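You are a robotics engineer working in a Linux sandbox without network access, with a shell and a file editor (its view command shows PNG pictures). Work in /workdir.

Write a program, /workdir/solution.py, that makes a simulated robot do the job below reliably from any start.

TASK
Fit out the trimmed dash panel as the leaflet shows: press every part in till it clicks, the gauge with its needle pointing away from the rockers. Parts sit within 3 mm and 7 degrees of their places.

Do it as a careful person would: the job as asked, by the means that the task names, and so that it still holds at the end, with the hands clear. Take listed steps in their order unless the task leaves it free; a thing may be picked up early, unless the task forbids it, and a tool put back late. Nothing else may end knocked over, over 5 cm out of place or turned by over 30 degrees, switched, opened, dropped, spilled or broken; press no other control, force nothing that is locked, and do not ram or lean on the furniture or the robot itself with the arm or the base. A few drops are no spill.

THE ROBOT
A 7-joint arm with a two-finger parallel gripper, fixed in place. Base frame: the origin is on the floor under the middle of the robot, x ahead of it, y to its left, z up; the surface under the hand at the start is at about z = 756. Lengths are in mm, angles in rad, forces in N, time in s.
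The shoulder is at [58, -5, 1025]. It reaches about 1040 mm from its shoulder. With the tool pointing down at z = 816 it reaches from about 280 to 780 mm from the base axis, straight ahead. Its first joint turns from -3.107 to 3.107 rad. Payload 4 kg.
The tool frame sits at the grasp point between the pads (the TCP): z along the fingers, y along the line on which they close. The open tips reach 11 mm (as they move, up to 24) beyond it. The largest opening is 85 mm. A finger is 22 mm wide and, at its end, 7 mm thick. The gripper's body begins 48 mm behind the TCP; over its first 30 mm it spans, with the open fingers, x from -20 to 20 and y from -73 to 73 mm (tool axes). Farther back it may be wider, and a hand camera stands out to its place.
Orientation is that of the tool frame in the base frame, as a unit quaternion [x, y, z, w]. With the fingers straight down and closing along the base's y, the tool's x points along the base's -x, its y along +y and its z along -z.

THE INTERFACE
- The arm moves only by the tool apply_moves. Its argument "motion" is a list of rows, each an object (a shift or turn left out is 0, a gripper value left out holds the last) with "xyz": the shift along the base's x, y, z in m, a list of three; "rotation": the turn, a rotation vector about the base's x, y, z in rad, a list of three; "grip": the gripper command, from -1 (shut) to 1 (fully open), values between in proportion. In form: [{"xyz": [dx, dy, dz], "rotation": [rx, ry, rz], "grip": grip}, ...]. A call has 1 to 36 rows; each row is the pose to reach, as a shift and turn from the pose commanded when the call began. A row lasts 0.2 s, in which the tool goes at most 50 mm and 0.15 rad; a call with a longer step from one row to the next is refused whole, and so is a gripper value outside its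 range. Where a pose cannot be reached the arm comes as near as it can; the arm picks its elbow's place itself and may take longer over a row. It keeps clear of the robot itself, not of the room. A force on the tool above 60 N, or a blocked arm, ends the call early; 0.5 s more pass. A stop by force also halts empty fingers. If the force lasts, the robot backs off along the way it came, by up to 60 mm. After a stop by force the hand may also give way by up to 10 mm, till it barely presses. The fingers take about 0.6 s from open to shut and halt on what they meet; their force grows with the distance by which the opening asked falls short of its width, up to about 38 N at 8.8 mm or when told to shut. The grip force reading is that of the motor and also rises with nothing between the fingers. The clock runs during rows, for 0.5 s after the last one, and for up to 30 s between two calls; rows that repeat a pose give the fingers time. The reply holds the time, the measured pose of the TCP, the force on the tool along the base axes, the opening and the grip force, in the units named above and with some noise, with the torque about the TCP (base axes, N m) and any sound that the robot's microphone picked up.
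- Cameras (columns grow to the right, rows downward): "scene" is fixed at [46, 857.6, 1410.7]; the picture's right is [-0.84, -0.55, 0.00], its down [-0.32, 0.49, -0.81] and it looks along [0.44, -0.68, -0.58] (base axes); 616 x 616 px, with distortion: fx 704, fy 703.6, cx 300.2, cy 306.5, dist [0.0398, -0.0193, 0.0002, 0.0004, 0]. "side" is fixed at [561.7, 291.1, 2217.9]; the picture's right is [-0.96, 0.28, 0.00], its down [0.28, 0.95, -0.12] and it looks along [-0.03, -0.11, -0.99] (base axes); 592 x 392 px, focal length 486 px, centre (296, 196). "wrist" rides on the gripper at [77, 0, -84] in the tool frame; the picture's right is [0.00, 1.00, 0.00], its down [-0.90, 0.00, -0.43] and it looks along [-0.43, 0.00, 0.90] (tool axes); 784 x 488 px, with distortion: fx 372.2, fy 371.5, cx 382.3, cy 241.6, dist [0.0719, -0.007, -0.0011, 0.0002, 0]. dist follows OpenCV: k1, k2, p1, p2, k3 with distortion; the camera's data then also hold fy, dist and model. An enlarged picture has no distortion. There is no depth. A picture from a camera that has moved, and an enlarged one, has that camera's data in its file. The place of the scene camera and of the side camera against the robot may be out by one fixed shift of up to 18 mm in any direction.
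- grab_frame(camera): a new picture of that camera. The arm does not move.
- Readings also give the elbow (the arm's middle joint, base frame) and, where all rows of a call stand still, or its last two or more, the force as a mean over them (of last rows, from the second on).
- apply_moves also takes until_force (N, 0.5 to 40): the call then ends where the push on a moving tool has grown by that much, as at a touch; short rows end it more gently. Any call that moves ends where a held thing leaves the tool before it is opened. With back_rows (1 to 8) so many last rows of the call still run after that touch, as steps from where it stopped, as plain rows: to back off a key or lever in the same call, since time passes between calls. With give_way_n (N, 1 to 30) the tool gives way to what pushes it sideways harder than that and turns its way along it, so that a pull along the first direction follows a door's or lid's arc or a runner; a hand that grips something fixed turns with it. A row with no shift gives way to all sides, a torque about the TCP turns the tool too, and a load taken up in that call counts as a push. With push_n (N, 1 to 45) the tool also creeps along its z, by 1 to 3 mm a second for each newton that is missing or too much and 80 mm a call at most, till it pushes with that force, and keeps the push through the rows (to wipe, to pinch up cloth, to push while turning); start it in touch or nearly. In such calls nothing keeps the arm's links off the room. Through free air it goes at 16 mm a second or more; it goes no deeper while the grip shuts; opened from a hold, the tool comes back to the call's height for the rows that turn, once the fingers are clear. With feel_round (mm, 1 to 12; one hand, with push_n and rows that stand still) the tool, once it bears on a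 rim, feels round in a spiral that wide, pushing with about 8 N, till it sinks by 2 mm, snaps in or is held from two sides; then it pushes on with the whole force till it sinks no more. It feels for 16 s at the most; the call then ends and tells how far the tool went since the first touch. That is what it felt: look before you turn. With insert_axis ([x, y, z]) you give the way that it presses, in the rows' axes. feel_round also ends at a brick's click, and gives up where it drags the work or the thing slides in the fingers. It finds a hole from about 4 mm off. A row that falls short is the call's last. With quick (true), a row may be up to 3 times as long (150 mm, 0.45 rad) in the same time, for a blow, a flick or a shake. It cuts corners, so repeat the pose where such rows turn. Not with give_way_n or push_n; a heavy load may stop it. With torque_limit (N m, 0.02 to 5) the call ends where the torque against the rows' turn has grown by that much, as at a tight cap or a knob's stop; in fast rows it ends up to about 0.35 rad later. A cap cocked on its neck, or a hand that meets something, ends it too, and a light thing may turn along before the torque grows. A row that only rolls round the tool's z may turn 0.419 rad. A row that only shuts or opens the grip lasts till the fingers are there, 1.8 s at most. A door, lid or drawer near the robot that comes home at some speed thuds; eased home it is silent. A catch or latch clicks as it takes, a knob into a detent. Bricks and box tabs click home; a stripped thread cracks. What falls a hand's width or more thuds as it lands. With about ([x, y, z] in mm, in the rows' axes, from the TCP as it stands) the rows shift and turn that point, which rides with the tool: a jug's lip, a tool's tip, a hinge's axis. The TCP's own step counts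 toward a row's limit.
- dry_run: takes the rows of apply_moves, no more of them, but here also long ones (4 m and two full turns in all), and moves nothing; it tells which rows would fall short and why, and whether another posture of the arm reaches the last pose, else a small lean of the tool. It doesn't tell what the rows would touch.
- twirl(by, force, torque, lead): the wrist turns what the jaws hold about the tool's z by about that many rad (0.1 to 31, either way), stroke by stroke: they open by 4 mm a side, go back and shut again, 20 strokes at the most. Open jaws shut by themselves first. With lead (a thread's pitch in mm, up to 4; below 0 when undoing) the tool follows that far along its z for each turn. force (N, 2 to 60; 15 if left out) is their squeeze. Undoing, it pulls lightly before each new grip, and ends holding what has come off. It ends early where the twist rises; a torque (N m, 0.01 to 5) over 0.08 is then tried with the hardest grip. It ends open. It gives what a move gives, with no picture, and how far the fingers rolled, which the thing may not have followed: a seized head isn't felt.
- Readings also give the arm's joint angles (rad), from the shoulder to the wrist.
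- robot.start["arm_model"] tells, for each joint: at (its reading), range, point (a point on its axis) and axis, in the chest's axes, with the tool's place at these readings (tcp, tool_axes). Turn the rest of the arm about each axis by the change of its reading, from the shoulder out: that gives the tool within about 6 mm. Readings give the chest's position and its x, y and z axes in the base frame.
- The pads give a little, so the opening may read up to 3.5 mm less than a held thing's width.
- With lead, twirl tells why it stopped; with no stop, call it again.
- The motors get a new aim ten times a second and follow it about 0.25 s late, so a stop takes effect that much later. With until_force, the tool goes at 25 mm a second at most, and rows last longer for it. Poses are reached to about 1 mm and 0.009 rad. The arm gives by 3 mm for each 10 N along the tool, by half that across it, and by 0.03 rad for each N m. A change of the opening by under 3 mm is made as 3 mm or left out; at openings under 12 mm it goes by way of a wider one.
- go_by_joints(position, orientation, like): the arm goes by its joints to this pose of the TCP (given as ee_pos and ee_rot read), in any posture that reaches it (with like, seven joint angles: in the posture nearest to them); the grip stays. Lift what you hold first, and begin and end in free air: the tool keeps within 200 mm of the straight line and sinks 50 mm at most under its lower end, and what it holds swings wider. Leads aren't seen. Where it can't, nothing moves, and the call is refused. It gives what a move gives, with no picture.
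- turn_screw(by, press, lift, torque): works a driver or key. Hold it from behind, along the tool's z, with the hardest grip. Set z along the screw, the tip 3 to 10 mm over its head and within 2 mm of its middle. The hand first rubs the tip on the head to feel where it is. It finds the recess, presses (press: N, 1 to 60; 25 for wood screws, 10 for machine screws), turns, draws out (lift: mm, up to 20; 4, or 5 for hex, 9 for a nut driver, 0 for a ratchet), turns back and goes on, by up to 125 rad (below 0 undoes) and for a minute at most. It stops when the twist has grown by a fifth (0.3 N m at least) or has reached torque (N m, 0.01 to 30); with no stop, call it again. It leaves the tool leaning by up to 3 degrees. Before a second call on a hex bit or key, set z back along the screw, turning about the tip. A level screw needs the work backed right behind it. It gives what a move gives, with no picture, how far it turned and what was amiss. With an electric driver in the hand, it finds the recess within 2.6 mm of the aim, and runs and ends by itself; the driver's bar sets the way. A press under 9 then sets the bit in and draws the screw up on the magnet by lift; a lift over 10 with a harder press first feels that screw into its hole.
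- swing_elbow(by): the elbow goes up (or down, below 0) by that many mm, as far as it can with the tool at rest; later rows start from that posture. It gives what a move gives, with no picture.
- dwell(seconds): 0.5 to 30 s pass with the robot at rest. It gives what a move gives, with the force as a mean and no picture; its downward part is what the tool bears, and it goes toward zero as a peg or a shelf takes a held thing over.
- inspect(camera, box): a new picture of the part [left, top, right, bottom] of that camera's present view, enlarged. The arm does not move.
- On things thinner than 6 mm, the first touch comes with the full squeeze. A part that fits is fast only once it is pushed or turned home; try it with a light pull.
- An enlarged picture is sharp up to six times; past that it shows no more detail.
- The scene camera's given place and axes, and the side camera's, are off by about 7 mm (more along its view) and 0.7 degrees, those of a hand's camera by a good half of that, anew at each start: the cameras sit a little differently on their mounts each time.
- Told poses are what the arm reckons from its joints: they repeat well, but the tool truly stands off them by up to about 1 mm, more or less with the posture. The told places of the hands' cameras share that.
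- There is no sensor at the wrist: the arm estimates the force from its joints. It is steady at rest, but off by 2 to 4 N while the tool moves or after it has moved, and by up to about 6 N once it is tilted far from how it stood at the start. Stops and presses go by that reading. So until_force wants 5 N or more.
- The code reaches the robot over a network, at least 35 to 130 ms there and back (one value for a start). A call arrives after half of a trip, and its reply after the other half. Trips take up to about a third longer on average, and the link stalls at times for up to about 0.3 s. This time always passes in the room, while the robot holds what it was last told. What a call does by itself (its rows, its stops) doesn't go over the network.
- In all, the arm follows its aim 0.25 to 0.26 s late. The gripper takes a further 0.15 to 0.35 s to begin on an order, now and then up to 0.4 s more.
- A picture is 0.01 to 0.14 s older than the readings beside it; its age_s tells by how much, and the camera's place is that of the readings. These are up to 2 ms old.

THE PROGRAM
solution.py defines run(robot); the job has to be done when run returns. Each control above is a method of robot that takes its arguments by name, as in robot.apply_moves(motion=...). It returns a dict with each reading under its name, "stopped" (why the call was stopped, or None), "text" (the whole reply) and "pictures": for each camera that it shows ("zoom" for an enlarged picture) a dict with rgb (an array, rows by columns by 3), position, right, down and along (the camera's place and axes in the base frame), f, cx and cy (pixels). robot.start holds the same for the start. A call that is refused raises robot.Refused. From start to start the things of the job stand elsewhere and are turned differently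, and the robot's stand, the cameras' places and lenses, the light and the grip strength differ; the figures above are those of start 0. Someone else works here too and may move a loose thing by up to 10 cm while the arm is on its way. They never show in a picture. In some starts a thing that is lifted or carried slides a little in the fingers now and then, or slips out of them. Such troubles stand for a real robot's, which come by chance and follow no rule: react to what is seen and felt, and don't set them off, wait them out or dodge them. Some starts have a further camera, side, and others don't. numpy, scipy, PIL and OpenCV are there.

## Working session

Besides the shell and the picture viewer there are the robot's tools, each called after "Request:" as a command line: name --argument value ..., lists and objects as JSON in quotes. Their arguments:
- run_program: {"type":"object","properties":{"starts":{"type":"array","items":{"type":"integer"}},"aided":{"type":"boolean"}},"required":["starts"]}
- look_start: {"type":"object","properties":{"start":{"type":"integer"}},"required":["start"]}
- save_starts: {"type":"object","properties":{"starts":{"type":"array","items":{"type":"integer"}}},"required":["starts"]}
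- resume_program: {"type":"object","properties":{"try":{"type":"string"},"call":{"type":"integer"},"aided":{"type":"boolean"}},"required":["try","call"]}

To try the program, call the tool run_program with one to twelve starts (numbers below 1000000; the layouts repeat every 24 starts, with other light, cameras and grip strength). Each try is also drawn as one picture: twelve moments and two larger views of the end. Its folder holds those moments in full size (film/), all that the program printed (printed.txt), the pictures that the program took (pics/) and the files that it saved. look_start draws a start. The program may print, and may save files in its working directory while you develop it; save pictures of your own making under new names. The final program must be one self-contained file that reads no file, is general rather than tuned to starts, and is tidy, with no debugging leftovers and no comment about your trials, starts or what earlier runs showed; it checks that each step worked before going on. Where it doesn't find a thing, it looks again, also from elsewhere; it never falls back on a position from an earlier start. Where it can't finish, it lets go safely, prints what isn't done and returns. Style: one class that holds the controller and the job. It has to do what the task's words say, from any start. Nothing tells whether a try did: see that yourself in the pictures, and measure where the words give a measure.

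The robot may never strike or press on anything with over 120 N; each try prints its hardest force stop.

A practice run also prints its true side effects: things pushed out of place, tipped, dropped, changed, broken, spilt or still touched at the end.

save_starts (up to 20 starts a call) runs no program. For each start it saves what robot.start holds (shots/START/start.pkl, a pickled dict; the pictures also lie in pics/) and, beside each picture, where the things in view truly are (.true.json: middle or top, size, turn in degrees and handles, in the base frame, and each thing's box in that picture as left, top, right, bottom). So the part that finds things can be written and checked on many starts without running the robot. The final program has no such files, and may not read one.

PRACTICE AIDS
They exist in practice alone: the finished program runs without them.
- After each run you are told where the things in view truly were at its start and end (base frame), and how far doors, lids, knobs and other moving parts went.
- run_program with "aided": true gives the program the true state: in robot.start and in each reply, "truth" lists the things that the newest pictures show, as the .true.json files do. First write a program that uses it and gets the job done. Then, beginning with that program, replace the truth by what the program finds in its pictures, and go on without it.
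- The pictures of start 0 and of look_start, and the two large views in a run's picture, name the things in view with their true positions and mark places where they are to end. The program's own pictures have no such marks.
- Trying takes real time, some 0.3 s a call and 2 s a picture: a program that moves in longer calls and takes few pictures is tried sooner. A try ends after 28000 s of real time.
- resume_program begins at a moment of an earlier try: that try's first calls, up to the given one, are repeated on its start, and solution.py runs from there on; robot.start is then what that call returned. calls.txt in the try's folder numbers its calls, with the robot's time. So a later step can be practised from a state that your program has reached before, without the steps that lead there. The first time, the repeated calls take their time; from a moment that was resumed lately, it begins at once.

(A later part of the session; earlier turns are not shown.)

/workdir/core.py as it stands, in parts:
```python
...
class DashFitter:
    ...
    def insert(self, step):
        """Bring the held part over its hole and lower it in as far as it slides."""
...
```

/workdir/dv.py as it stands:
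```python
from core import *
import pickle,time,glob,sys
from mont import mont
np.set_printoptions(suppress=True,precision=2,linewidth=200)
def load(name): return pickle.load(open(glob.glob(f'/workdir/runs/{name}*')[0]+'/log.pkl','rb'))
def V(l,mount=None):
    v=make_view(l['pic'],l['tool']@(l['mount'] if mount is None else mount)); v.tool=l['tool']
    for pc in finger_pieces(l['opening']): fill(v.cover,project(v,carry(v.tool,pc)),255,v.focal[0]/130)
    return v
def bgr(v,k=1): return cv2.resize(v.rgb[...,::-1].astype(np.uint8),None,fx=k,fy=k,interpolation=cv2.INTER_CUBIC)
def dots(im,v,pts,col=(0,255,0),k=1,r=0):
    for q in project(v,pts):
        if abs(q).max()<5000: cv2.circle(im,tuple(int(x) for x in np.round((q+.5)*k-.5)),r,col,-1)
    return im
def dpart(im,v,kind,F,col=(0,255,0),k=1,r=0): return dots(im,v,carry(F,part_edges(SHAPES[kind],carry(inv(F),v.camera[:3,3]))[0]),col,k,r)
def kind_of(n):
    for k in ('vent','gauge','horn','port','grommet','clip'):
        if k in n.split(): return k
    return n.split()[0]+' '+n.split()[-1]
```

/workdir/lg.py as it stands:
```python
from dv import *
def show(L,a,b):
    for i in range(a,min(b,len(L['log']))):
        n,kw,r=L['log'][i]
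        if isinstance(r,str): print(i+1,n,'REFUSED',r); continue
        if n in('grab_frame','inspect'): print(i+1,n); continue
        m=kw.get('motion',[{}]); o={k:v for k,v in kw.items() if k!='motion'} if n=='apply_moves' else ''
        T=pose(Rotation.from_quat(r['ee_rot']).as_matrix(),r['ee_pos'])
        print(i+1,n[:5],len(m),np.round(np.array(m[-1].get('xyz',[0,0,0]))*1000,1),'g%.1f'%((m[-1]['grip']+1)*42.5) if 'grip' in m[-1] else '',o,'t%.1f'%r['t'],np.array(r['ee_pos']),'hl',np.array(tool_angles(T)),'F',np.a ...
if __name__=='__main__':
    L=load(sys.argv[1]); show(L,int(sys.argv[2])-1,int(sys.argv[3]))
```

Request:
run_program --starts '[1,2,3,4,5,6,7,8]' --aided true

```text
start 1: the program ran to its end; ended at 606 s after 403 calls; force stops 0; side effects: none; picture: runs/012_start1/film.png
truly, at the start (base frame, mm): round air vent middle [233.0, 315.0, 754.0], turned -13.0 degrees; round air vent middle [366.0, 575.0, 754.0], turned 81.0 degrees; round gauge middle [622.0, 93.0, 755.0], turned 45.0 degrees; orange horn button middle [630.0, 178.0, 754.0], turned -95.0 degrees; white accessory port middle [789.0, -67.0, 753.0], turned 138.0 degrees; cable grommet middle [178.0, 534.0, 749.0], turned 89.0 degrees; cable grommet middle [511.0, 468.0, 749.0], turned -35.0 degrees; white push clip middle [295.0, 613.0, 751.0], turned -38.0 degrees; white push clip middle [235.0, 631.0, 751.0], turned 92.0 degrees; white push clip middle [307.0, 516.0, 751.0], turned -5.0 degrees; white push clip middle [320.0, 238.0, 751.0], turned 108.0 degrees; red pilot lens middle [829.0, 16.0, 753.0], turned 128.0 degrees; red rocker middle [752.0, 47.0, 755.0], turned -120.0 degrees; yellow pilot lens middle [779.0, -10.0, 753.0], turned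 90.0 degrees; yellow rocker middle [673.0, -83.0, 755.0], turned 96.0 degrees; green pilot lens middle [836.0, 272.0, 753.0], turned -176.0 degrees
truly, at the end (base frame, mm): round air vent middle [416.0, 412.0, 786.0], turned -7.0 degrees; round air vent middle [553.0, 273.0, 786.0], turned 80.0 degrees; round gauge middle [488.0, 346.0, 784.0], turned -44.0 degrees; orange horn button middle [367.0, 379.0, 789.0], turned -36.0 degrees; white accessory port middle [519.0, 225.0, 786.0], turned 169.0 degrees; cable grommet middle [337.0, 345.0, 789.0], turned 115.0 degrees; cable grommet middle [485.0, 196.0, 789.0], turned -73.0 degrees; white push clip middle [501.0, 158.0, 787.0], turned -22.0 degrees; white push clip middle [411.0, 471.0, 787.0], turned 92.0 degrees; white push clip middle [300.0, 361.0, 787.0], turned -55.0 degrees; white push clip middle [612.0, 268.0, 787.0], turned 108.0 degrees; red pilot lens middle [410.0, 349.0, 789.0], turned 127.0 degrees; red rocker middle [375.0, 314.0, 787.0], turned -45.0 degrees; yellow pilot lens middle [437.0, 322.0, 789.0], turned 89.0 degrees; yellow rocker middle [401.0, 287.0, 787.0], turned 134.0 degrees; green pilot lens middle [464.0, 295.0, 789.0], turned -120.0 degrees
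0.1
vent 22s g0.89 l0.0 w-0.5 h(0.1 0.2 0.2 -0) p(0.3 0.9 -0.4) e(0.2 -0.1) snap@24N z0.2
gauge 24s g0.62 l0.0 w-0.3 h(0.3 0.2 2.4 -0) p(-0.2 1.1 -0.5) e(-0.1 0.2) snap@27N z2.5
red lens 31s g0.66 l0.2 w0.1 h(-1.0 0.3 0.8 -1) p(-0.3 0.3 -0.1) e(1.0 -0.2) snap@17N TOP-1.4
yellow lens 36s g0.62 l0.1 w-0.4 h(-1.1 0.4 0.9 -1) p(-0.2 0.7 -0.5) FEEL[stopped in row 2: it sank and bears again, or is held from two sides; the commanded pose is now the measured one] e(-1.8 2.4) snap@17N TOP-1.2
green lens: the green lens is not in the fingers as it should be
green lens: the green lens is not in the fingers as it should be
green lens: the green lens is not in the fingers as it should be
green lens 84s g0.68 l0.4 w0.1 h(-0.3 0.2 0.3 -1) p(-0.4 -0.6 0.0) e(2.6 0.0) SEARCH#128 g0.52 RECOVER#141 SEARCH#145 g0.51 RECOVER#152 SEARCH#156 g0.51 RECOVER#163 snap@17N TOP-1.4
blue lens 28s g0.67 l0.1 w-0.4 h(-1.2 0.2 0.8 -1) p(-0.1 -0.4 -0.3) e(0.9 -0.0) snap@15N TOP-1.4
red rocker 24s g0.76 l0.0 w0.0 h(-0.4 0.2 -0.1 -0) p(0.7 -0.4 0.3) e(0.0 0.1) snap@18N z-0.0
yellow rocker 24s g0.78 l0.0 w0.0 h(-0.1 0.2 -0.0 -0) p(0.7 0.2 0.4) e(0.5 -0.3) snap@20N z-0.3
green rocker 25s g0.74 l0.0 w0.0 h(-0.6 0.2 -0.2 -1) p(0.1 0.8 0.1) e(-0.4 0.5) snap@20N z0.2
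blue rocker 19s g0.66 l0.0 w0.0 h(0.1 0.2 -0.3 -0) p(0.7 0.5 0.1) e(0.3 -0.3) snap@19N z0.1
horn 20s g0.63 l0.0 w0.0 h(-0.5 0.3 0.3 -1) p(0.2 -1.0 -0.2) e(-0.4 0.2) snap@19N z1.0
port 29s g0.75 l0.1 w-0.4 h(-0.1 0.2 0.0 -1) p(1.1 0.6 -0.3) e(0.4 0.1) snap@18N TOP-1.3
grommet 21s g0.87 l0.0 w-1.3 h(-0.7 0.2 -0.4 -1) p(0.5 -1.1 -0.3) e(-0.0 -0.4) snap@27N z-0.7
grommet 22s g0.93 l0.0 w-0.8 h(-1.0 0.3 -0.3 -1) p(1.5 0.1 -0.4) e(0.2 0.3) snap@18N z0.1
clip 25s g0.81 l0.0 w0.0 h(-0.3 0.3 0.3 -1) p(-0.7 -0.3 0.1) FEEL[stopped in row 2: it sank and bears again, or is held from two sides; the commanded pose is now the measured one] e(0.6 -0.0) snap@21N z-0.3
clip 24s g0.79 l0.0 w-0.5 h(-0.7 0.4 1.0 -1) p(0.9 1.5 -0.1) FEEL[stopped in row 2: it sank and bears again, or is held from two sides; the commanded pose is now the measured one] e(-1.3 0.6) snap@21N z-0.9
clip 41s g0.80 l0.0 w0.0 SETDOWN#360 h(-0.3 0.3 0.4 -1) g0.81 l0.0 w0.0 h(-0.6 0.3 0.2 -1) p(0.5 -1.2 -0.0) e(-0.3 0.2) snap@20N z-0.2
clip 31s g0.81 l0.0 w-0.5 h(-0.6 0.3 0.3 -1) p(2.5 0.5 -0.0) FEEL[stopped in row 2: it sank and bears again, or is held from two sides; the commanded pose is now the measured one] e(-1.8 -2.7) snap@17N z-0.3
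All parts are in.
cpu 32.6 calls 403 t 606.2

start 2: the program ran to its end; ended at 493 s after 319 calls; force stops 0; side effects: none; picture: runs/012_start2/film.png
truly, at the start (base frame, mm): round air vent middle [209.0, 609.0, 754.0], turned -72.0 degrees; round air vent middle [169.0, 718.0, 754.0], turned -146.0 degrees; round gauge middle [781.0, 214.0, 755.0], turned 125.0 degrees; orange horn button middle [629.0, 255.0, 754.0], turned 138.0 degrees; white accessory port middle [691.0, 174.0, 753.0], turned -47.0 degrees; cable grommet middle [-14.0, 647.0, 749.0], turned 173.0 degrees; cable grommet middle [145.0, 485.0, 749.0], turned 95.0 degrees; white push clip middle [212.0, 206.0, 751.0], turned -13.0 degrees; white push clip middle [147.0, 331.0, 751.0], turned -137.0 degrees; white push clip middle [193.0, 269.0, 751.0], turned 118.0 degrees; white push clip middle [43.0, 663.0, 751.0], turned -18.0 degrees; red pilot lens middle [571.0, 250.0, 753.0], turned 26.0 degrees; red rocker middle [548.0, 386.0, 755.0], turned 167.0 degrees; yellow pilot lens middle [548.0, 152.0, 753.0], turned -157.0 degrees; yellow rocker middle [599.0, 177.0, 755.0], turned 8.0 degrees; green pilot lens middle [617.0, 37.0, 753.0], turned 80.0 degrees
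truly, at the end (base frame, mm): round air vent middle [448.0, 309.0, 786.0], turned -72.0 degrees; round air vent middle [309.0, 447.0, 786.0], turned -145.0 degrees; round gauge middle [382.0, 382.0, 784.0], turned -45.0 degrees; orange horn button middle [629.0, 255.0, 754.0], turned 138.0 degrees; white accessory port middle [691.0, 174.0, 753.0], turned -47.0 degrees; cable grommet middle [-14.0, 647.0, 749.0], turned 173.0 degrees; cable grommet middle [145.0, 485.0, 749.0], turned 95.0 degrees; white push clip middle [212.0, 206.0, 751.0], turned -13.0 degrees; white push clip middle [147.0, 331.0, 751.0], turned -137.0 degrees; white push clip middle [193.0, 269.0, 751.0], turned 118.0 degrees; white push clip middle [43.0, 663.0, 751.0], turned -18.0 degrees; red pilot lens middle [304.0, 384.0, 789.0], turned 26.0 degrees; red rocker middle [269.0, 349.0, 787.0], turned 135.0 degrees; yellow pilot lens middle [331.0, 357.0, 789.0], turned -167.0 degrees; yellow rocker middle [296.0, 322.0, 787.0], turned -45.0 degrees; green pilot lens middle [358.0, 331.0, 789.0], turned 160.0 degrees
vent 33s g0.87 l0.1 w-0.4 h(-0.2 0.1 -0.5 0) p(0.3 -0.1 -0.2) e(0.5 1.0) snap@22N TOP-1.5
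vent 23s g0.86 l0.0 w-1.1 h(-0.2 0.1 -0.2 -0) p(0.2 -0.1 -0.2) e(0.7 -0.2) snap@19N z0.5
gauge 40s g0.68 l0.2 w-0.5 h(-0.8 0.1 2.3 3) p(0.4 0.6 -0.0) e(0.2 -0.4) snap@25N TOP-1.4
red lens 21s g0.61 l0.0 w-0.4 h(-1.0 0.0 0.8 -1) p(0.8 0.1 -0.1) e(-0.3 0.2) snap@18N z-0.6
yellow lens 21s g0.70 l0.0 w-0.7 h(-1.1 0.2 0.7 -1) p(0.7 0.2 0.0) e(-0.2 -0.0) snap@19N z-0.6
green lens 31s g0.68 l0.0 w-0.4 h(-0.7 0.1 0.6 -1) p(1.2 0.1 -0.1) FEEL[stopped in row 2: it sank and bears again, or is held from two sides; the commanded pose is now the measured one] e(-0.7 -2.5) snap@19N z-0.6
blue lens 23s g0.68 l0.0 w-0.4 h(-0.7 0.1 0.8 -1) p(-0.7 0.1 -0.1) e(-0.6 0.1) snap@19N z-0.5
red rocker 21s g0.61 l0.0 w0.0 h(-0.5 0.1 -0.3 0) p(-0.7 0.2 -0.1) e(0.1 -0.4) snap@23N z0.6
yellow rocker 23s g0.66 l0.0 w0.0 h(-0.3 0.1 -0.3 -0) p(-0.3 0.1 -0.1) e(-0.1 0.2) snap@23N z0.7
green rocker 208s g0.71 l0.0 w0.0 SETDOWN#177 h(-0.4 0.2 -0.3 -0) g0.71 l0.0 w0.0 SETDOWN#192 h(-0.3 0.0 -0.2 0) g0.73 l0.0 w0.0 SETDOWN#207 h(-0.3 0.1 -0.3 0) g0.74 l0.0 w0.0 SETDOWN#222 h(0.2 0.1 -0.3 -0) g0.72 l0.0 w0.0 SETDOWN#237 h(-0.1 0.2 -0.2 -0) g0.70 l0.0 w0.0 SETDOWN#252 h(-0.5 0.1 -0.3 0) g0.72 l0.0 w0.0 SETDOWN#267 h(-0.5 0.2 -0.2 0) g0.72 l0.0 w0.0 SETDOWN#282 h(-0.5 0.1 -0.2 -0) g0.70 l0.0 w0.0 SETDOWN#297 h(0.1 0.1 -0.2 0) g0.72 l0.0 w0.0 SETDOWN#312 h(-0.6 0.0 -0.3 0)
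Stopped: the green rocker could not be fitted. Not fitted: green rocker, blue rocker, horn, port, grommet, grommet, clip, clip, clip, clip.
cpu 22.4 calls 319 t 493.3

start 3: the program ran to its end; ended at 333 s after 213 calls; force stops 0; side effects: none; picture: runs/012_start3/film.png
truly, at the start (base frame, mm): round air vent middle [247.0, 273.0, 754.0], turned -89.0 degrees; round air vent middle [266.0, 643.0, 754.0], turned 44.0 degrees; round gauge middle [870.0, 299.0, 755.0], turned -8.0 degrees; orange horn button middle [615.0, -82.0, 754.0], turned 56.0 degrees; white accessory port middle [665.0, 126.0, 753.0], turned -155.0 degrees; cable grommet middle [319.0, 568.0, 749.0], turned 88.0 degrees; cable grommet middle [61.0, 718.0, 749.0], turned 81.0 degrees; white push clip middle [42.0, 618.0, 751.0], turned -77.0 degrees; white push clip middle [230.0, 470.0, 751.0], turned -94.0 degrees; white push clip middle [135.0, 654.0, 751.0], turned 83.0 degrees; white push clip middle [123.0, 398.0, 751.0], turned 82.0 degrees; red pilot lens middle [405.0, 168.0, 753.0], turned -77.0 degrees; red rocker middle [806.0, 48.0, 755.0], turned 150.0 degrees; yellow pilot lens middle [489.0, 31.0, 753.0], turned -137.0 degrees; yellow rocker middle [765.0, 180.0, 755.0], turned 169.0 degrees; green pilot lens middle [577.0, 368.0, 753.0], turned 178.0 degrees
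truly, at the end (base frame, mm): round air vent middle [518.0, 309.0, 786.0], turned -91.0 degrees; round air vent middle [379.0, 447.0, 786.0], turned 44.0 degrees; round gauge middle [452.0, 381.0, 784.0], turned -45.0 degrees; orange horn button middle [615.0, -82.0, 754.0], turned 56.0 degrees; white accessory port middle [665.0, 126.0, 753.0], turned -155.0 degrees; cable grommet middle [319.0, 568.0, 749.0], turned 88.0 degrees; cable grommet middle [61.0, 718.0, 749.0], turned 81.0 degrees; white push clip middle [42.0, 618.0, 751.0], turned -77.0 degrees; white push clip middle [230.0, 470.0, 751.0], turned -94.0 degrees; white push clip middle [135.0, 654.0, 751.0], turned 83.0 degrees; white push clip middle [123.0, 398.0, 751.0], turned 82.0 degrees; red pilot lens middle [374.0, 384.0, 789.0], turned -77.0 degrees; red rocker middle [806.0, 48.0, 755.0], turned 150.0 degrees; yellow pilot lens middle [401.0, 357.0, 789.0], turned -137.0 degrees; yellow rocker middle [765.0, 180.0, 755.0], turned 169.0 degrees; green pilot lens middle [577.0, 368.0, 753.0], turned 178.0 degrees
vent 25s g0.88 l0.0 w0.0 h(-0.3 0.5 -0.3 -0) p(0.4 0.4 0.1) e(-0.7 0.2) snap@23N z0.3
vent 21s g0.89 l0.0 w-0.8 h(0.7 0.4 6.4 0) p(0.6 -0.4 0.3) e(0.2 0.3) snap@22N z0.4
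gauge 32s g0.53 l0.5 w-0.5 h(0.5 0.5 -0.9 -0) p(0.4 -0.1 0.2) e(5.1 -0.1) snap@23N TOP-1.1
red lens 19s g0.60 l0.0 w-0.8 h(-1.1 0.4 0.7 -1) p(0.9 0.1 -0.1) e(-0.4 -0.4) snap@17N z-0.5
yellow lens 29s g0.62 l0.0 w-0.3 h(-0.9 0.4 0.6 -1) p(0.7 -0.1 -0.0) FEEL[stopped in row 2: it sank and bears again, or is held from two sides; the commanded pose is now the measured one] e(-3.2 0.9) snap@17N z-0.7
green lens: the green lens is not in the fingers as it should be
green lens: the green lens is not in the fingers as it should be
green lens: the green lens is not in the fingers as it should be
green lens: the green lens is not in the fingers as it should be
green lens: the green lens is not in the fingers as it should be
green lens: the green lens is not in the fingers as it should be
green lens: the green lens is not in the fingers as it should be
green lens: the green lens is not in the fingers as it should be
green lens: the green lens is not in the fingers as it should be
green lens: the green lens is not in the fingers as it should be
green lens 164s g0.54 RECOVER#112 SEARCH#116 g0.58 RECOVER#123 SEARCH#127 g0.58 RECOVER#134 SEARCH#138 g0.57 RECOVER#145 SEARCH#149 g0.52 RECOVER#156 SEARCH#160 g0.56 RECOVER#167 SEARCH#171 g0.56 RECOVER#178 SEARCH#182 g0.55 RECOVER#189 SEARCH#193 g0.53 RECOVER#200 SEARCH#204 g0.56 RECOVER#211
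Stopped: the green lens could not be fitted. Not fitted: green lens, blue lens, red rocker, yellow rocker, green rocker, blue rocker, horn, port, grommet, grommet, clip, clip, clip, clip.
cpu 52.1 calls 213 t 333.0

start 4: the program ran to its end; ended at 509 s after 314 calls; force stops 0; side effects: none; picture: runs/012_start4/film.png
truly, at the start (base frame, mm): round air vent middle [453.0, 559.0, 754.0], turned 153.0 degrees; round air vent middle [658.0, 428.0, 754.0], turned -86.0 degrees; round gauge middle [627.0, -265.0, 755.0], turned 174.0 degrees; orange horn button middle [393.0, -57.0, 754.0], turned -134.0 degrees; white accessory port middle [727.0, -397.0, 753.0], turned 44.0 degrees; cable grommet middle [708.0, 117.0, 749.0], turned 148.0 degrees; cable grommet middle [480.0, 375.0, 749.0], turned 100.0 degrees; white push clip middle [360.0, 442.0, 751.0], turned 52.0 degrees; white push clip middle [599.0, 425.0, 751.0], turned 78.0 degrees; white push clip middle [551.0, 449.0, 751.0], turned -148.0 degrees; white push clip middle [396.0, 55.0, 751.0], turned 158.0 degrees; red pilot lens middle [544.0, -269.0, 753.0], turned -168.0 degrees; red rocker middle [757.0, -210.0, 755.0], turned 110.0 degrees; yellow pilot lens middle [344.0, -258.0, 753.0], turned 169.0 degrees; yellow rocker middle [488.0, -130.0, 755.0], turned 178.0 degrees; green pilot lens middle [586.0, -114.0, 753.0], turned 71.0 degrees
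truly, at the end (base frame, mm): round air vent middle [584.0, 3.0, 786.0], turned 153.0 degrees; round air vent middle [584.0, 199.0, 786.0], turned -85.0 degrees; round gauge middle [589.0, 101.0, 784.0], turned -91.0 degrees; orange horn button middle [393.0, -57.0, 754.0], turned -134.0 degrees; white accessory port middle [727.0, -397.0, 753.0], turned 44.0 degrees; cable grommet middle [708.0, 117.0, 749.0], turned 148.0 degrees; cable grommet middle [480.0, 375.0, 749.0], turned 100.0 degrees; white push clip middle [360.0, 442.0, 751.0], turned 52.0 degrees; white push clip middle [599.0, 425.0, 751.0], turned 78.0 degrees; white push clip middle [551.0, 449.0, 751.0], turned -148.0 degrees; white push clip middle [396.0, 55.0, 751.0], turned 158.0 degrees; red pilot lens middle [536.0, 158.0, 789.0], turned -159.0 degrees; red rocker middle [486.0, 158.0, 787.0], turned 89.0 degrees; yellow pilot lens middle [536.0, 120.0, 789.0], turned 168.0 degrees; yellow rocker middle [551.0, -201.0, 755.0], turned -111.0 degrees; green pilot lens middle [536.0, 82.0, 789.0], turned 131.0 degrees
vent 33s g0.92 l0.1 w-0.4 h(-0.5 0.9 -0.3 -0) p(2.0 -0.4 -0.1) e(0.8 -0.2) snap@22N TOP-1.1
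vent 24s g0.93 l0.0 w0.1 h(-0.3 0.8 -0.4 -0) p(-0.5 -0.1 0.1) e(0.1 0.1) snap@19N z0.6
gauge 24s g0.69 l0.0 w-0.3 h(0.0 0.8 -0.9 -0) p(1.2 0.1 0.4) e(0.0 0.1) snap@20N z1.5
red lens 24s g0.68 l0.0 w-0.4 h(-1.3 0.9 0.6 -0) p(1.1 0.7 0.1) e(-1.2 0.4) snap@19N z-0.9
yellow lens 23s g0.71 l0.0 w-0.4 h(-0.8 0.8 0.4 -1) p(0.0 0.8 -0.2) e(-0.6 -0.0) snap@19N z-0.2
green lens 30s g0.68 l0.0 w-0.4 h(-1.7 0.8 0.6 -1) p(0.5 0.3 -0.0) FEEL[stopped in row 2: it sank and bears again, or is held from two sides; the commanded pose is now the measured one] e(-2.8 1.1) snap@18N z-0.6
blue lens 19s g0.74 l0.0 w-0.8 h(-1.2 0.8 0.6 -1) p(-0.0 -1.1 0.1) e(-0.2 -0.1) snap@21N z-0.6
red rocker: the red rocker is not in the fingers as it should be
red rocker 55s g0.83 RECOVER#138 SEARCH#142 g0.76 l0.0 w0.1 h(-0.3 0.8 -0.4 -0) p(0.9 0.6 0.3) FEEL[stopped in row 2: it sank and bears again, or is held from two sides; the commanded pose is now the measured one] e(-2.7 2.1) snap@21N z0.4
yellow rocker: the yellow rocker is not in the fingers as it should be
yellow rocker: stopped in row 3: the held thing left the tool; the commanded pose is now the measured one
yellow rocker 230s g0.75 l0.0 w0.1 STOP#167[stopped in row 4: the held thing left the tool; the commanded pose is now the measured one] RECOVER#167 SEARCH#171 g0.77 l0.0 w0.1 STOP#180[stopped in row 3: the held thing left the tool; the commanded pose is now the measured one] RECOVER#180 SETDOWN#180 h(0.0 0.0 0.0 0) SEARCH#190 g0.73 l0.0 w0.0 SETDOWN#198 h(-1.0 0.9 -0.9 1) g0.73 l0.0 w0.0 SETDOWN#213 h(-0.4 0.8 -0.6 0) g0.74 l0.0 w0.0 SETDOWN#228 h(-0.5 0.7 -0.3 0) g0.74 l0.0 w0.0 SETDOWN#243 h(-0.6 0.7 -0.2 1) g0.77 l0.0 w0.0 h(-0.6 0.7 -0.1 1) SETDOWN#260 h(0.2 0.2 -0.4 -0) g0.75 l0.0 w0.0 SETDOWN#275 h(-0.4 0.8 -0.6 -0) g0.74 l0.0 w0.0 h(-0.3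 0.7 -0.5 0) SETDOWN#292 h(0.3 0.1 -0.7 -0) g0.78 l0.0 w0.0 SETDOWN#307 h(-0.2 0.7 -0.2 0)
Stopped: the yellow rocker could not be fitted. Not fitted: yellow rocker, green rocker, blue rocker, horn, port, grommet, grommet, clip, clip, clip, clip.
cpu 36.8 calls 314 t 509.2

start 5: the program ran to its end; ended at 532 s after 334 calls; force stops 0; side effects: none; picture: runs/012_start5/film.png
truly, at the start (base frame, mm): round air vent middle [627.0, -18.0, 754.0], turned -15.0 degrees; round air vent middle [702.0, -69.0, 754.0], turned 39.0 degrees; round gauge middle [163.0, -197.0, 755.0], turned 2.0 degrees; orange horn button middle [360.0, -460.0, 754.0], turned 143.0 degrees; white accessory port middle [101.0, -740.0, 753.0], turned 30.0 degrees; cable grommet middle [681.0, -309.0, 749.0], turned -115.0 degrees; cable grommet middle [413.0, -115.0, 749.0], turned -161.0 degrees; white push clip middle [501.0, -148.0, 751.0], turned -3.0 degrees; white push clip middle [433.0, 72.0, 751.0], turned 39.0 degrees; white push clip middle [455.0, -389.0, 751.0], turned 175.0 degrees; white push clip middle [526.0, -53.0, 751.0], turned -108.0 degrees; red pilot lens middle [-75.0, -454.0, 753.0], turned 51.0 degrees; red rocker middle [8.0, -664.0, 755.0], turned 173.0 degrees; yellow pilot lens middle [225.0, -496.0, 753.0], turned -79.0 degrees; yellow rocker middle [273.0, -120.0, 755.0], turned 176.0 degrees; green pilot lens middle [195.0, -525.0, 753.0], turned 10.0 degrees
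truly, at the end (base frame, mm): round air vent middle [273.0, -413.0, 786.0], turned -16.0 degrees; round air vent middle [411.0, -273.0, 786.0], turned 40.0 degrees; round gauge middle [346.0, -347.0, 784.0], turned -132.0 degrees; orange horn button middle [377.0, -226.0, 789.0], turned 143.0 degrees; white accessory port middle [225.0, -379.0, 786.0], turned 37.0 degrees; cable grommet middle [343.0, -196.0, 789.0], turned -94.0 degrees; cable grommet middle [195.0, -345.0, 789.0], turned 59.0 degrees; white push clip middle [359.0, -158.0, 787.0], turned -53.0 degrees; white push clip middle [470.0, -268.0, 787.0], turned 39.0 degrees; white push clip middle [269.0, -471.0, 787.0], turned 176.0 degrees; white push clip middle [158.0, -361.0, 787.0], turned -107.0 degrees; red pilot lens middle [349.0, -269.0, 789.0], turned 51.0 degrees; red rocker middle [313.0, -234.0, 787.0], turned -135.0 degrees; yellow pilot lens middle [322.0, -296.0, 789.0], turned -69.0 degrees; yellow rocker middle [286.0, -261.0, 787.0], turned -135.0 degrees; green pilot lens middle [295.0, -323.0, 789.0], turned 80.0 degrees
vent 24s g0.94 l0.0 w0.1 h(0.1 0.2 -0.0 -0) p(-0.3 0.8 0.1) e(0.3 0.6) snap@16N z-0.1
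vent 24s g0.94 l0.0 w-0.6 h(0.0 0.2 -0.0 -0) p(1.9 -0.8 -0.1) e(0.6 0.1) snap@21N z0.2
gauge 39s g0.51 l-0.2 w-0.6 h(-0.8 0.3 -0.3 -0) p(1.2 1.0 -0.2) e(-1.5 0.5) snap@19N TOP-1.5
red lens 24s g0.67 l0.0 w-1.0 h(-0.5 0.3 0.5 -1) p(0.2 0.9 -0.3) e(-0.1 0.7) snap@22N z-0.1
yellow lens 20s g0.76 l0.0 w-1.4 h(-0.2 0.3 0.5 -1) p(0.3 0.1 -0.2) e(-0.1 -0.1) snap@21N z0.1
green lens 22s g0.72 l0.0 w-0.2 h(-0.5 0.3 0.7 -1) p(0.6 -0.7 -0.3) e(-0.1 -0.3) snap@21N z-0.4
blue lens 23s g0.64 l0.0 w-0.2 h(-0.6 0.4 0.5 -1) p(1.5 -0.3 -0.3) e(-0.2 0.1) snap@23N z-0.1
red rocker 23s g0.80 l0.0 w-0.2 h(-0.6 0.3 -0.7 0) p(-0.1 0.2 -0.4) e(-0.1 0.2) snap@26N z1.2
yellow rocker 37s g0.81 l-0.2 w-0.1 h(-0.4 0.3 -0.6 0) p(0.8 -0.5 0.3) e(-1.6 -0.2) snap@22N TOP-1.2
green rocker 31s g0.76 l0.0 w-0.1 h(-0.5 0.3 -0.2 -0) p(0.5 -0.7 0.3) FEEL[stopped in row 2: it sank and bears again, or is held from two sides; the commanded pose is now the measured one] e(-1.6 1.8) snap@23N z-0.2
blue rocker 22s g0.77 l0.0 w-0.1 h(-0.2 0.3 -0.2 -0) p(-0.2 -0.0 0.2) e(-0.5 0.2) snap@24N z0.3
horn 23s g0.76 l0.0 w0.0 h(-0.2 0.2 0.3 -1) p(-1.1 1.1 0.0) e(0.1 -0.4) snap@27N z0.8
port 31s g0.82 l0.1 w-2.4 h(-0.2 0.2 -0.2 -1) p(0.9 -0.3 -0.2) e(0.3 0.5) snap@21N TOP-1.1
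grommet 23s g0.83 l0.0 w0.1 h(-0.0 0.3 -0.3 -1) p(-1.0 0.4 -0.0) e(-0.3 0.4) snap@25N z0.2
grommet 24s g0.85 l0.0 w0.1 h(-0.4 0.2 -0.0 -1) h(0.0 0.0 -0.0 0) p(0.6 -0.7 -0.1) e(-0.3 0.4) snap@22N z-0.2
clip 30s g0.84 l0.0 w-0.1 h(0.1 0.2 -0.2 -1) p(0.2 1.6 -0.0) FEEL[stopped in row 2: it sank and bears again, or is held from two sides; the commanded pose is now the measured one] e(-2.5 -0.7) snap@19N z0.2
clip 20s g0.80 l0.0 w-0.1 h(-0.2 0.4 0.3 -1) p(0.9 -0.8 -0.1) e(0.2 -0.1) snap@17N z-0.1
clip 21s g0.82 l0.0 w-0.1 h(0.0 0.3 0.3 -1) p(-3.2 0.5 0.2) e(-0.5 0.6) snap@23N z-0.2
clip 23s g0.84 l0.0 w-0.1 h(-0.2 0.4 0.3 -1) p(-0.0 -2.9 -0.0) e(-0.0 0.0) snap@24N z0.1
All parts are in.
cpu 17.8 calls 334 t 532.1

start 6: the program ran to its end; ended at 480 s after 322 calls; force stops 0; side effects: none; picture: runs/012_start6/film.png
truly, at the start (base frame, mm): round air vent middle [309.0, 669.0, 754.0], turned -65.0 degrees; round air vent middle [338.0, 569.0, 754.0], turned 24.0 degrees; round gauge middle [724.0, -5.0, 755.0], turned 46.0 degrees; orange horn button middle [734.0, 139.0, 754.0], turned 20.0 degrees; white accessory port middle [556.0, 49.0, 753.0], turned -42.0 degrees; cable grommet middle [157.0, 632.0, 749.0], turned 19.0 degrees; cable grommet middle [164.0, 289.0, 749.0], turned -110.0 degrees; white push clip middle [201.0, 362.0, 751.0], turned -142.0 degrees; white push clip middle [93.0, 485.0, 751.0], turned -111.0 degrees; white push clip middle [178.0, 546.0, 751.0], turned -9.0 degrees; white push clip middle [53.0, 390.0, 751.0], turned 136.0 degrees; red pilot lens middle [285.0, 148.0, 753.0], turned -35.0 degrees; red rocker middle [568.0, -112.0, 755.0], turned -93.0 degrees; yellow pilot lens middle [757.0, 88.0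, 753.0], turned 61.0 degrees; yellow rocker middle [668.0, 218.0, 755.0], turned -36.0 degrees; green pilot lens middle [186.0, 239.0, 753.0], turned 83.0 degrees
truly, at the end (base frame, mm): round air vent middle [379.0, 377.0, 786.0], turned -64.0 degrees; round air vent middle [517.0, 238.0, 786.0], turned 25.0 degrees; round gauge middle [452.0, 311.0, 784.0], turned -44.0 degrees; orange horn button middle [734.0, 139.0, 754.0], turned 20.0 degrees; white accessory port middle [556.0, 49.0, 753.0], turned -42.0 degrees; cable grommet middle [157.0, 632.0, 749.0], turned 19.0 degrees; cable grommet middle [164.0, 289.0, 749.0], turned -110.0 degrees; white push clip middle [201.0, 362.0, 751.0], turned -142.0 degrees; white push clip middle [93.0, 485.0, 751.0], turned -111.0 degrees; white push clip middle [178.0, 546.0, 751.0], turned -9.0 degrees; white push clip middle [53.0, 390.0, 751.0], turned 136.0 degrees; red pilot lens middle [374.0, 314.0, 789.0], turned -34.0 degrees; red rocker middle [339.0, 279.0, 787.0], turned -44.0 degrees; yellow pilot lens middle [401.0, 287.0, 789.0], turned 62.0 degrees; yellow rocker middle [365.0, 252.0, 787.0], turned -45.0 degrees; green pilot lens middle [428.0, 260.0, 789.0], turned 113.0 degrees
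vent 32s g0.90 l0.1 w-0.5 h(0.1 0.2 -0.6 -0) p(0.3 0.4 -0.2) e(0.3 0.7) snap@24N TOP-1.5
vent 23s g0.91 l0.0 w-0.5 h(0.1 0.2 -0.3 -0) p(0.3 -0.3 -0.3) e(-0.5 -0.1) snap@27N z0.8
gauge 22s g0.63 l0.0 w-0.3 h(-0.3 0.2 -0.9 -0) p(0.5 0.3 -0.0) e(-0.4 -0.1) snap@22N z1.6
red lens 28s g0.59 l-0.1 w0.0 h(-1.0 0.1 0.1 -1) p(0.8 0.3 -0.3) e(-0.6 -0.2) snap@20N TOP-1.3
yellow lens 21s g0.74 l0.0 w-0.3 h(-1.1 0.2 0.5 -1) p(0.6 0.2 -0.4) e(-0.6 0.3) snap@20N z-0.3
green lens 28s g0.71 l-0.1 w-0.3 h(-1.4 0.3 0.9 -1) p(0.8 0.1 0.0) e(-0.9 -0.6) snap@18N TOP-1.2
blue lens 22s g0.67 l0.0 w-0.7 h(-0.8 0.2 0.6 -1) p(0.2 0.2 -0.3) e(-0.5 0.4) snap@19N z-0.4
red rocker 22s g0.74 l0.0 w0.1 h(-0.0 0.1 -0.7 -0) p(0.8 0.3 -0.1) e(-0.7 -0.0) snap@25N z0.8
yellow rocker 31s g0.75 l0.0 w0.0 h(0.0 0.2 -0.5 -0) p(0.6 0.3 0.1) FEEL[stopped in row 2: it sank and bears again, or is held from two sides; the commanded pose is now the measured one] e(-2.5 1.7) snap@19N z0.0
green rocker 206s g0.71 l0.0 w0.0 SETDOWN#180 h(-0.2 0.2 -0.5 0) g0.76 l0.0 w0.0 SETDOWN#195 h(-0.6 0.1 -0.3 -0) g0.77 l0.0 w0.0 SETDOWN#210 h(-0.8 0.1 -0.5 0) g0.74 l0.0 w0.0 SETDOWN#225 h(-0.4 0.2 -0.3 0) g0.74 l0.0 w0.0 SETDOWN#240 h(-0.4 0.1 -0.2 0) g0.76 l0.0 w0.0 SETDOWN#255 h(0.2 0.2 -0.3 -0) g0.77 l0.0 w0.0 SETDOWN#270 h(-0.7 0.2 -0.3 0) g0.75 l0.0 w0.0 SETDOWN#285 h(-0.1 0.2 -0.4 -0) g0.72 l0.0 w0.0 SETDOWN#300 h(0.6 0.1 -0.3 0) g0.73 l0.0 w0.0 SETDOWN#315 h(-0.5 0.2 -0.2 -0)
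Stopped: the green rocker could not be fitted. Not fitted: green rocker, blue rocker, horn, port, grommet, grommet, clip, clip, clip, clip.
cpu 26.5 calls 322 t 480.3

start 7: the program ran to its end; ended at 521 s after 346 calls; force stops 0; side effects: none; picture: runs/012_start7/film.png
truly, at the start (base frame, mm): round air vent middle [66.0, 450.0, 754.0], turned -123.0 degrees; round air vent middle [207.0, 651.0, 754.0], turned -144.0 degrees; round gauge middle [691.0, 145.0, 755.0], turned -178.0 degrees; orange horn button middle [472.0, 89.0, 754.0], turned 37.0 degrees; white accessory port middle [754.0, 52.0, 753.0], turned 29.0 degrees; cable grommet middle [122.0, 563.0, 749.0], turned 134.0 degrees; cable grommet middle [262.0, 522.0, 749.0], turned 40.0 degrees; white push clip middle [31.0, 624.0, 751.0], turned 0.0 degrees; white push clip middle [286.0, 645.0, 751.0], turned 64.0 degrees; white push clip middle [337.0, 187.0, 751.0], turned -126.0 degrees; white push clip middle [248.0, 272.0, 751.0], turned -45.0 degrees; red pilot lens middle [667.0, -71.0, 753.0], turned -13.0 degrees; red rocker middle [557.0, 422.0, 755.0], turned 75.0 degrees; yellow pilot lens middle [409.0, 181.0, 753.0], turned 106.0 degrees; yellow rocker middle [198.0, 333.0, 755.0], turned -92.0 degrees; green pilot lens middle [610.0, 178.0, 753.0], turned -47.0 degrees
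truly, at the end (base frame, mm): round air vent middle [518.0, 310.0, 786.0], turned -124.0 degrees; round air vent middle [380.0, 448.0, 786.0], turned -144.0 degrees; round gauge middle [453.0, 383.0, 784.0], turned -46.0 degrees; orange horn button middle [332.0, 414.0, 789.0], turned 37.0 degrees; white accessory port middle [484.0, 262.0, 786.0], turned 48.0 degrees; cable grommet middle [451.0, 232.0, 789.0], turned 139.0 degrees; cable grommet middle [302.0, 381.0, 789.0], turned 62.0 degrees; white push clip middle [577.0, 305.0, 787.0], turned -51.0 degrees; white push clip middle [375.0, 507.0, 787.0], turned 63.0 degrees; white push clip middle [467.0, 195.0, 787.0], turned -86.0 degrees; white push clip middle [264.0, 397.0, 787.0], turned -85.0 degrees; red pilot lens middle [375.0, 386.0, 789.0], turned -13.0 degrees; red rocker middle [339.0, 350.0, 787.0], turned 135.0 degrees; yellow pilot lens middle [402.0, 359.0, 789.0], turned 66.0 degrees; yellow rocker middle [366.0, 323.0, 787.0], turned -45.0 degrees; green pilot lens middle [429.0, 332.0, 789.0], turned 23.0 degrees
vent 26s g0.87 l0.0 w-0.3 h(-0.5 -0.1 -0.2 -0) p(-0.4 -0.2 0.1) e(-0.4 -0.3) snap@23N z0.0
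vent 24s g0.87 l0.0 w-0.3 h(-0.1 -0.1 -0.2 -0) p(0.7 1.2 0.0) e(0.1 0.0) snap@24N z0.3
gauge 27s g0.60 l0.0 w-0.5 h(0.1 -0.1 -0.7 -0) p(0.1 0.9 -0.2) e(0.1 -0.1) snap@26N z1.9
red lens 26s g0.62 l0.0 w-0.8 h(-1.1 -0.1 0.7 -1) p(0.2 0.5 0.0) e(-0.6 -0.5) snap@18N z-0.8
yellow lens 20s g0.69 l0.0 w-0.3 h(-1.2 -0.1 0.6 -1) p(0.1 0.8 -0.2) e(-0.8 0.6) snap@17N z-0.6
green lens 22s g0.68 l0.0 w-0.8 h(-0.6 -0.2 0.6 -1) p(0.7 0.3 0.2) e(-0.6 -0.1) snap@18N z-0.4
blue lens 21s g0.67 l0.0 w-0.8 h(-1.0 -0.1 0.7 -1) p(0.5 0.7 -0.2) e(-0.2 0.4) snap@17N z-0.5
red rocker 23s g0.64 l0.0 w-0.1 h(-0.3 -0.1 -0.2 0) p(0.5 0.3 0.3) e(-0.3 -0.2) snap@21N z0.3
yellow rocker: the yellow rocker is not in the fingers as it should be
yellow rocker 36s g0.65 RECOVER#153 SEARCH#157 g0.63 l0.0 w-0.1 h(-0.0 -0.0 -0.4 -0) p(0.6 0.7 0.3) e(-0.1 0.1) snap@21N z0.1
green rocker 24s g0.73 l0.0 w-0.1 h(-0.6 -0.0 -0.3 -0) p(0.4 1.1 0.1) e(-0.3 -0.2) snap@22N z0.4
blue rocker 35s g0.72 l0.7 w-0.1 h(0.3 0.0 -0.8 0) p(0.0 0.0 0.0) e(7.1 -0.3) snap@20N TOP-1.2
horn 20s g0.67 l0.0 w-0.1 h(-0.1 -0.1 0.0 -1) p(-0.5 0.5 -0.2) e(0.1 -0.0) snap@22N z1.4
port 22s g0.78 l0.0 w-2.4 h(0.0 -0.1 -0.2 -1) p(0.4 1.2 -0.1) e(0.5 0.4) snap@19N z0.1
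grommet 21s g0.81 l0.0 w-2.0 h(-0.5 -0.1 -0.2 -1) p(-0.2 0.3 0.0) e(0.3 0.1) snap@27N z-0.6
grommet 39s g0.87 l0.0 w-0.4 h(-0.6 -0.0 -0.3 -1) p(0.6 1.0 -0.2) e(0.4 0.2) z-0.7 snap@28N TOP-1.3
clip 21s g0.79 l0.0 w0.1 h(-0.1 -0.5 0.1 -1) p(-0.7 0.6 -0.0) e(-0.5 -0.5) snap@15N z-0.1
clip 24s g0.77 l0.0 w0.1 h(-0.7 -0.1 0.3 -0) p(0.5 1.5 -0.1) e(-0.1 -0.4) snap@20N z-0.4
clip 21s g0.77 l0.0 w-0.4 h(-0.7 -0.1 0.0 -1) p(-0.2 0.7 0.0) e(-0.9 -0.3) snap@20N z-0.4
clip 20s g0.73 l0.0 w0.1 h(0.0 -0.1 0.1 -1) p(0.9 1.0 -0.1) e(-0.1 0.1) snap@20N z-0.1
All parts are in.
cpu 20.8 calls 346 t 521.2

start 8: the program ran to its end; ended at 562 s after 355 calls; force stops 0; side effects: none; picture: runs/012_start8/film.png
truly, at the start (base frame, mm): round air vent middle [382.0, 708.0, 754.0], turned -166.0 degrees; round air vent middle [177.0, 590.0, 754.0], turned 134.0 degrees; round gauge middle [663.0, 95.0, 755.0], turned -168.0 degrees; orange horn button middle [692.0, 304.0, 754.0], turned -106.0 degrees; white accessory port middle [526.0, -24.0, 753.0], turned 25.0 degrees; cable grommet middle [286.0, 470.0, 749.0], turned -146.0 degrees; cable grommet middle [351.0, 636.0, 749.0], turned 54.0 degrees; white push clip middle [312.0, 518.0, 751.0], turned 134.0 degrees; white push clip middle [332.0, 588.0, 751.0], turned -46.0 degrees; white push clip middle [393.0, 558.0, 751.0], turned -178.0 degrees; white push clip middle [44.0, 557.0, 751.0], turned 126.0 degrees; red pilot lens middle [687.0, 220.0, 753.0], turned -45.0 degrees; red rocker middle [451.0, 97.0, 755.0], turned -21.0 degrees; yellow pilot lens middle [834.0, 299.0, 753.0], turned 150.0 degrees; yellow rocker middle [590.0, 401.0, 755.0], turned 88.0 degrees; green pilot lens middle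 [687.0, 16.0, 753.0], turned -51.0 degrees
truly, at the end (base frame, mm): round air vent middle [416.0, 413.0, 786.0], turned -166.0 degrees; round air vent middle [553.0, 273.0, 786.0], turned 133.0 degrees; round gauge middle [488.0, 347.0, 784.0], turned -46.0 degrees; orange horn button middle [367.0, 379.0, 789.0], turned -107.0 degrees; white accessory port middle [519.0, 225.0, 786.0], turned 38.0 degrees; cable grommet middle [485.0, 196.0, 789.0], turned -135.0 degrees; cable grommet middle [337.0, 345.0, 789.0], turned 73.0 degrees; white push clip middle [501.0, 158.0, 787.0], turned 145.0 degrees; white push clip middle [300.0, 362.0, 787.0], turned -78.0 degrees; white push clip middle [612.0, 268.0, 787.0], turned 162.0 degrees; white push clip middle [411.0, 471.0, 787.0], turned 126.0 degrees; red pilot lens middle [410.0, 350.0, 789.0], turned -35.0 degrees; red rocker middle [375.0, 315.0, 787.0], turned -45.0 degrees; yellow pilot lens middle [437.0, 323.0, 789.0], turned 125.0 degrees; yellow rocker middle [401.0, 288.0, 787.0], turned -45.0 degrees; green pilot lens middle [464.0, 296.0, 789.0], turned 22.0 degrees
3 -0) p(-0.4 0.0 0.0) e(2.3 -0.8) snap@24N TOP-1.4
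vent 22s g0.89 l0.0 w-0.8 h(-0.2 0.1 -0.2 -0) p(-0.0 0.8 -0.1) e(0.2 0.1) snap@25N z0.4
gauge 24s g0.62 l0.0 w-0.2 h(0.2 0.1 -0.7 -0) p(-0.1 1.2 -0.4) e(-0.5 0.0) snap@27N z1.9
red lens 32s g0.72 l0.0 w-0.7 h(-1.3 0.2 0.8 -1) p(-0.1 0.6 -0.1) FEEL[stopped in row 2: it sank and bears again, or is held from two sides; the commanded pose is now the measured one] e(-2.9 1.3) snap@17N z-0.5
yellow lens 43s g0.64 l0.4 w-0.4 h(-0.7 -0.0 0.2 0) p(-0.3 -1.0 -0.3) FEEL[stopped in row 2: it sank and bears again, or is held from two sides; the commanded pose is now the measured one] e(1.1 -4.7) snap@18N TOP-1.4
green lens 23s g0.70 l0.0 w-0.4 h(0.1 -0.1 0.7 -1) p(0.7 0.5 -0.3) e(-0.3 0.2) snap@22N z1.1
blue lens 22s g0.70 l0.0 w-0.4 h(-0.6 0.1 0.9 -1) p(0.7 0.1 -0.1) e(-0.1 0.6) snap@20N z-0.1
red rocker 29s g0.73 l0.0 w0.0 h(-0.2 0.2 -0.2 -0) p(0.7 0.1 0.1) FEEL[stopped in row 2: it sank and bears again, or is held from two sides; the commanded pose is now the measured one] e(-0.5 2.4) snap@23N z0.1
yellow rocker: stopped in row 4: the held thing left the tool; the commanded pose is now the measured one
yellow rocker 64s g0.72 l0.0 w0.0 STOP#169[stopped in row 4: the held thing left the tool; the commanded pose is now the measured one] RECOVER#169 SETDOWN#169 h(0.0 0.0 0.0 0) SEARCH#179 g0.84!0.1 l0.9 w0.0 h(0.0 0.1 0.1 -1) p(0.2 -0.9 -0.3) e(-5.4 -0.4) snap@20N TOP-1.3
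green rocker 22s g0.72 l0.0 w0.0 h(0.4 0.1 0.5 -0) p(0.5 -0.6 0.2) e(-0.6 -0.0) snap@22N z0.9
blue rocker 24s g0.72 l0.0 w0.0 h(-0.1 0.1 -0.2 -0) p(0.7 -0.0 0.1) e(0.2 0.2) snap@23N z0.1
horn 22s g0.71 l0.0 w-0.5 h(-0.5 0.1 -0.2 -1) p(-0.1 -0.1 -0.3) e(-0.2 -0.2) snap@22N z1.5
port 20s g0.77 l0.0 w-1.0 h(0.2 0.1 -0.3 -1) p(0.4 0.6 -0.2) e(-0.1 0.0) snap@19N z0.0
grommet 22s g0.80 l0.0 w-0.6 h(-0.7 0.1 -0.4 -1) p(0.4 0.3 -0.1) e(-0.4 -0.1) snap@22N z-0.3
grommet 19s g0.91 l0.0 w-0.3 h(-0.3 0.2 -0.7 -1) p(0.4 0.8 -0.2) e(-0.3 0.2) snap@20N z0.3
clip 22s g0.79 l0.0 w-0.2 h(-0.6 0.2 0.0 -1) p(0.3 0.5 -0.0) e(0.3 -0.6) snap@16N z-0.0
clip 29s g0.80 l0.0 w-0.2 h(-0.4 0.2 0.3 -0) p(0.1 1.2 -0.0) FEEL[stopped in row 2: it sank and bears again, or is held from two sides; the commanded pose is now the measured one] e(-3.2 0.3) snap@20N z-0.1
clip 21s g0.77 l0.0 w-0.2 h(-0.7 0.1 0.3 -1) p(-0.4 0.1 0.0) e(-0.1 0.3) snap@22N z-0.4
clip 21s g0.76 l0.0 w-0.2 h(-0.6 0.2 0.1 -1) p(-0.8 -0.6 0.1) e(-0.2 -0.5) snap@20N z-0.1
All parts are in.
cpu 21.9 calls 355 t 562.3
```

```bash
cd /workdir && cat > ev.py <<'E'
from lg import *
def events(L):
    prev={}; out=[]
    for i,(n,kw,r) in enumerate(L['log']):
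        if isinstance(r,str): continue
        cur={}
        for t in r.get('truth',[]): cur.setdefault(t['name'],[]).append(t)
        tool=np.array(r['ee_pos'])
        for name,ts in cur.items():
            if name in prev and len(prev[name][0])==len(ts):
                for a,b in zip(prev[name][0],ts):
                    pa,pb=np.array(a['centre']),np.array(b['centre'])
                    inhand=norm(pb-tool)<45 and r['gripper_width']>5 and r['grip_force']>10
                    if not inhand and (norm(pa-pb)>4 or abs(a['tilt']-b['tilt'])>10):
                        out.append(f"  #{prev[name][1]+1}->{i+1} {name} {pa} t{a['tilt']} y{a['yaw']:.0f} -> {pb} t{b['tilt']} y{b['yaw']:.0f} d{norm((pa-pb)[:2]):.0f} tool {tool} w{r['gripper_width']} {r.get('heard','')}")
            prev[name]=(ts,i)
    return out
if __name__=='__main__':
    for d in sorted(glob.glob(f'runs/{sys.argv[1]}*')):
        print(d); print('\n'.join(events(pickle.load(open(d+'/log.pkl','rb')))[:14]))
E
python ev.py 012
```

```text
runs/012_start1Traceback (most recent call last):
  File "/workdir/ev.py", line 20, in <module>
    print(d); print('\n'.join(events(pickle.load(open(d+'/log.pkl','rb')))[:14]))
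                              ~~~~~~^^^^^^^^^^^^^^^^^^^^^^^^^^^^^^^^^^^^^^
  File "/workdir/ev.py", line 8, in events
    tool=np.array(r['ee_pos'])
                  ~^^^^^^^^^^
KeyError: 'ee_pos'
```

```bash
cd /workdir && sed -i "s/if isinstance(r,str): continue/if isinstance(r,str) or 'ee_pos' not in r: continue/" ev.py && python ev.py 012; python - <<'E'
import sys; sys.path.insert(0,'/workdir')
from lg import *
L=load('012_start1')
for n,kw,r in L['log']:
    if n in('grab_frame','inspect'): print(n,r.keys(),r['text'][:300]); break
print(set(r.get('heard') for d in glob.glob('runs/012*') for n,kw,r in pickle.load(open(d+'/log.pkl','rb'))['log'] if not isinstance(r,str)))
E
```

```text
runs/012_start1
  #83->84 red pilot lens [410. 350. 796.] t1 y128 -> [411. 350. 791.] t0 y127 d1 tool [406.5 350.4 816.7] w24.8 
  #103->104 yellow pilot lens [436. 321. 795.] t3 y90 -> [437. 322. 791.] t0 y89 d1 tool [433.8 320.9 815.6] w23.9 
  #124->125 green pilot lens [463. 295. 797.] t2 y-116 -> [464. 295. 791.] t0 y-119 d1 tool [462.9 287.  817.2] w23.7 
runs/012_start2
  #34->35 round air vent [310. 448. 791.] t0 y-145 -> [309. 448. 787.] t0 y-145 d1 tool [309.5 445.6 810.9] w64.1 
runs/012_start3
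  #67->68 round gauge [454. 382. 791.] t0 y-46 -> [454. 382. 785.] t0 y-45 d0 tool [447.6 383.2 814.2] w57.2 
runs/012_start4
  #134->136 red rocker [ 757. -210.  755.] t0 y110 -> [ 702. -170.  755.] t0 y109 d68 tool [ 758.1 -215.4  800.3] w46.4 
  #166->167 yellow rocker [ 488. -130.  755.] t0 y179 -> [ 489. -124.  756.] t4 y-177 d6 tool [ 486.4 -129.8  826.7] w0.0 
  #179->180 yellow rocker [ 490. -122.  800.] t0 y-177 -> [ 491. -105.  755.] t0 y-171 d17 tool [487.6 -76.6 850.6] w24.9 
runs/012_start5
  #161->162 yellow rocker [ 288. -260.  794.] t0 y-135 -> [ 288. -260.  788.] t0 y-135 d0 tool [ 290.3 -257.8  815.5] w41.4 
runs/012_start6
  #34->35 round air vent [381. 377. 791.] t0 y-65 -> [380. 377. 787.] t0 y-64 d1 tool [379.6 376.3 811.4] w63.9 
runs/012_start7
  #149->151 yellow rocker [198. 333. 755.] t0 y-92 -> [176. 375. 755.] t0 y-87 d47 tool [197.7 332.3 798.3] w46.0 
runs/012_start8
  #35->36 round air vent [414. 413. 793.] t0 y-166 -> [415. 413. 787.] t0 y-166 d1 tool [412.2 409.9 813.3] w64.4 
  #104->105 yellow pilot lens [437. 325. 799.] t15 y118 -> [438. 323. 791.] t0 y126 d2 tool [429.1 328.  816.8] w24.1 
  #168->169 yellow rocker [589. 400. 800.] t0 y88 -> [600. 419. 751.] t83 y-46 d22 tool [517.  357.  866.6] w11.5 
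  #193->194 yellow rocker [402. 287. 796.] t1 y-45 -> [402. 286. 788.] t0 y-45 d1 tool [412.2 276.8 815.6] w41.8 
grab_frame dict_keys(['stopped', 'text', 'taken', 'truth', 'pictures']) taken
{None, 'snap'}
```

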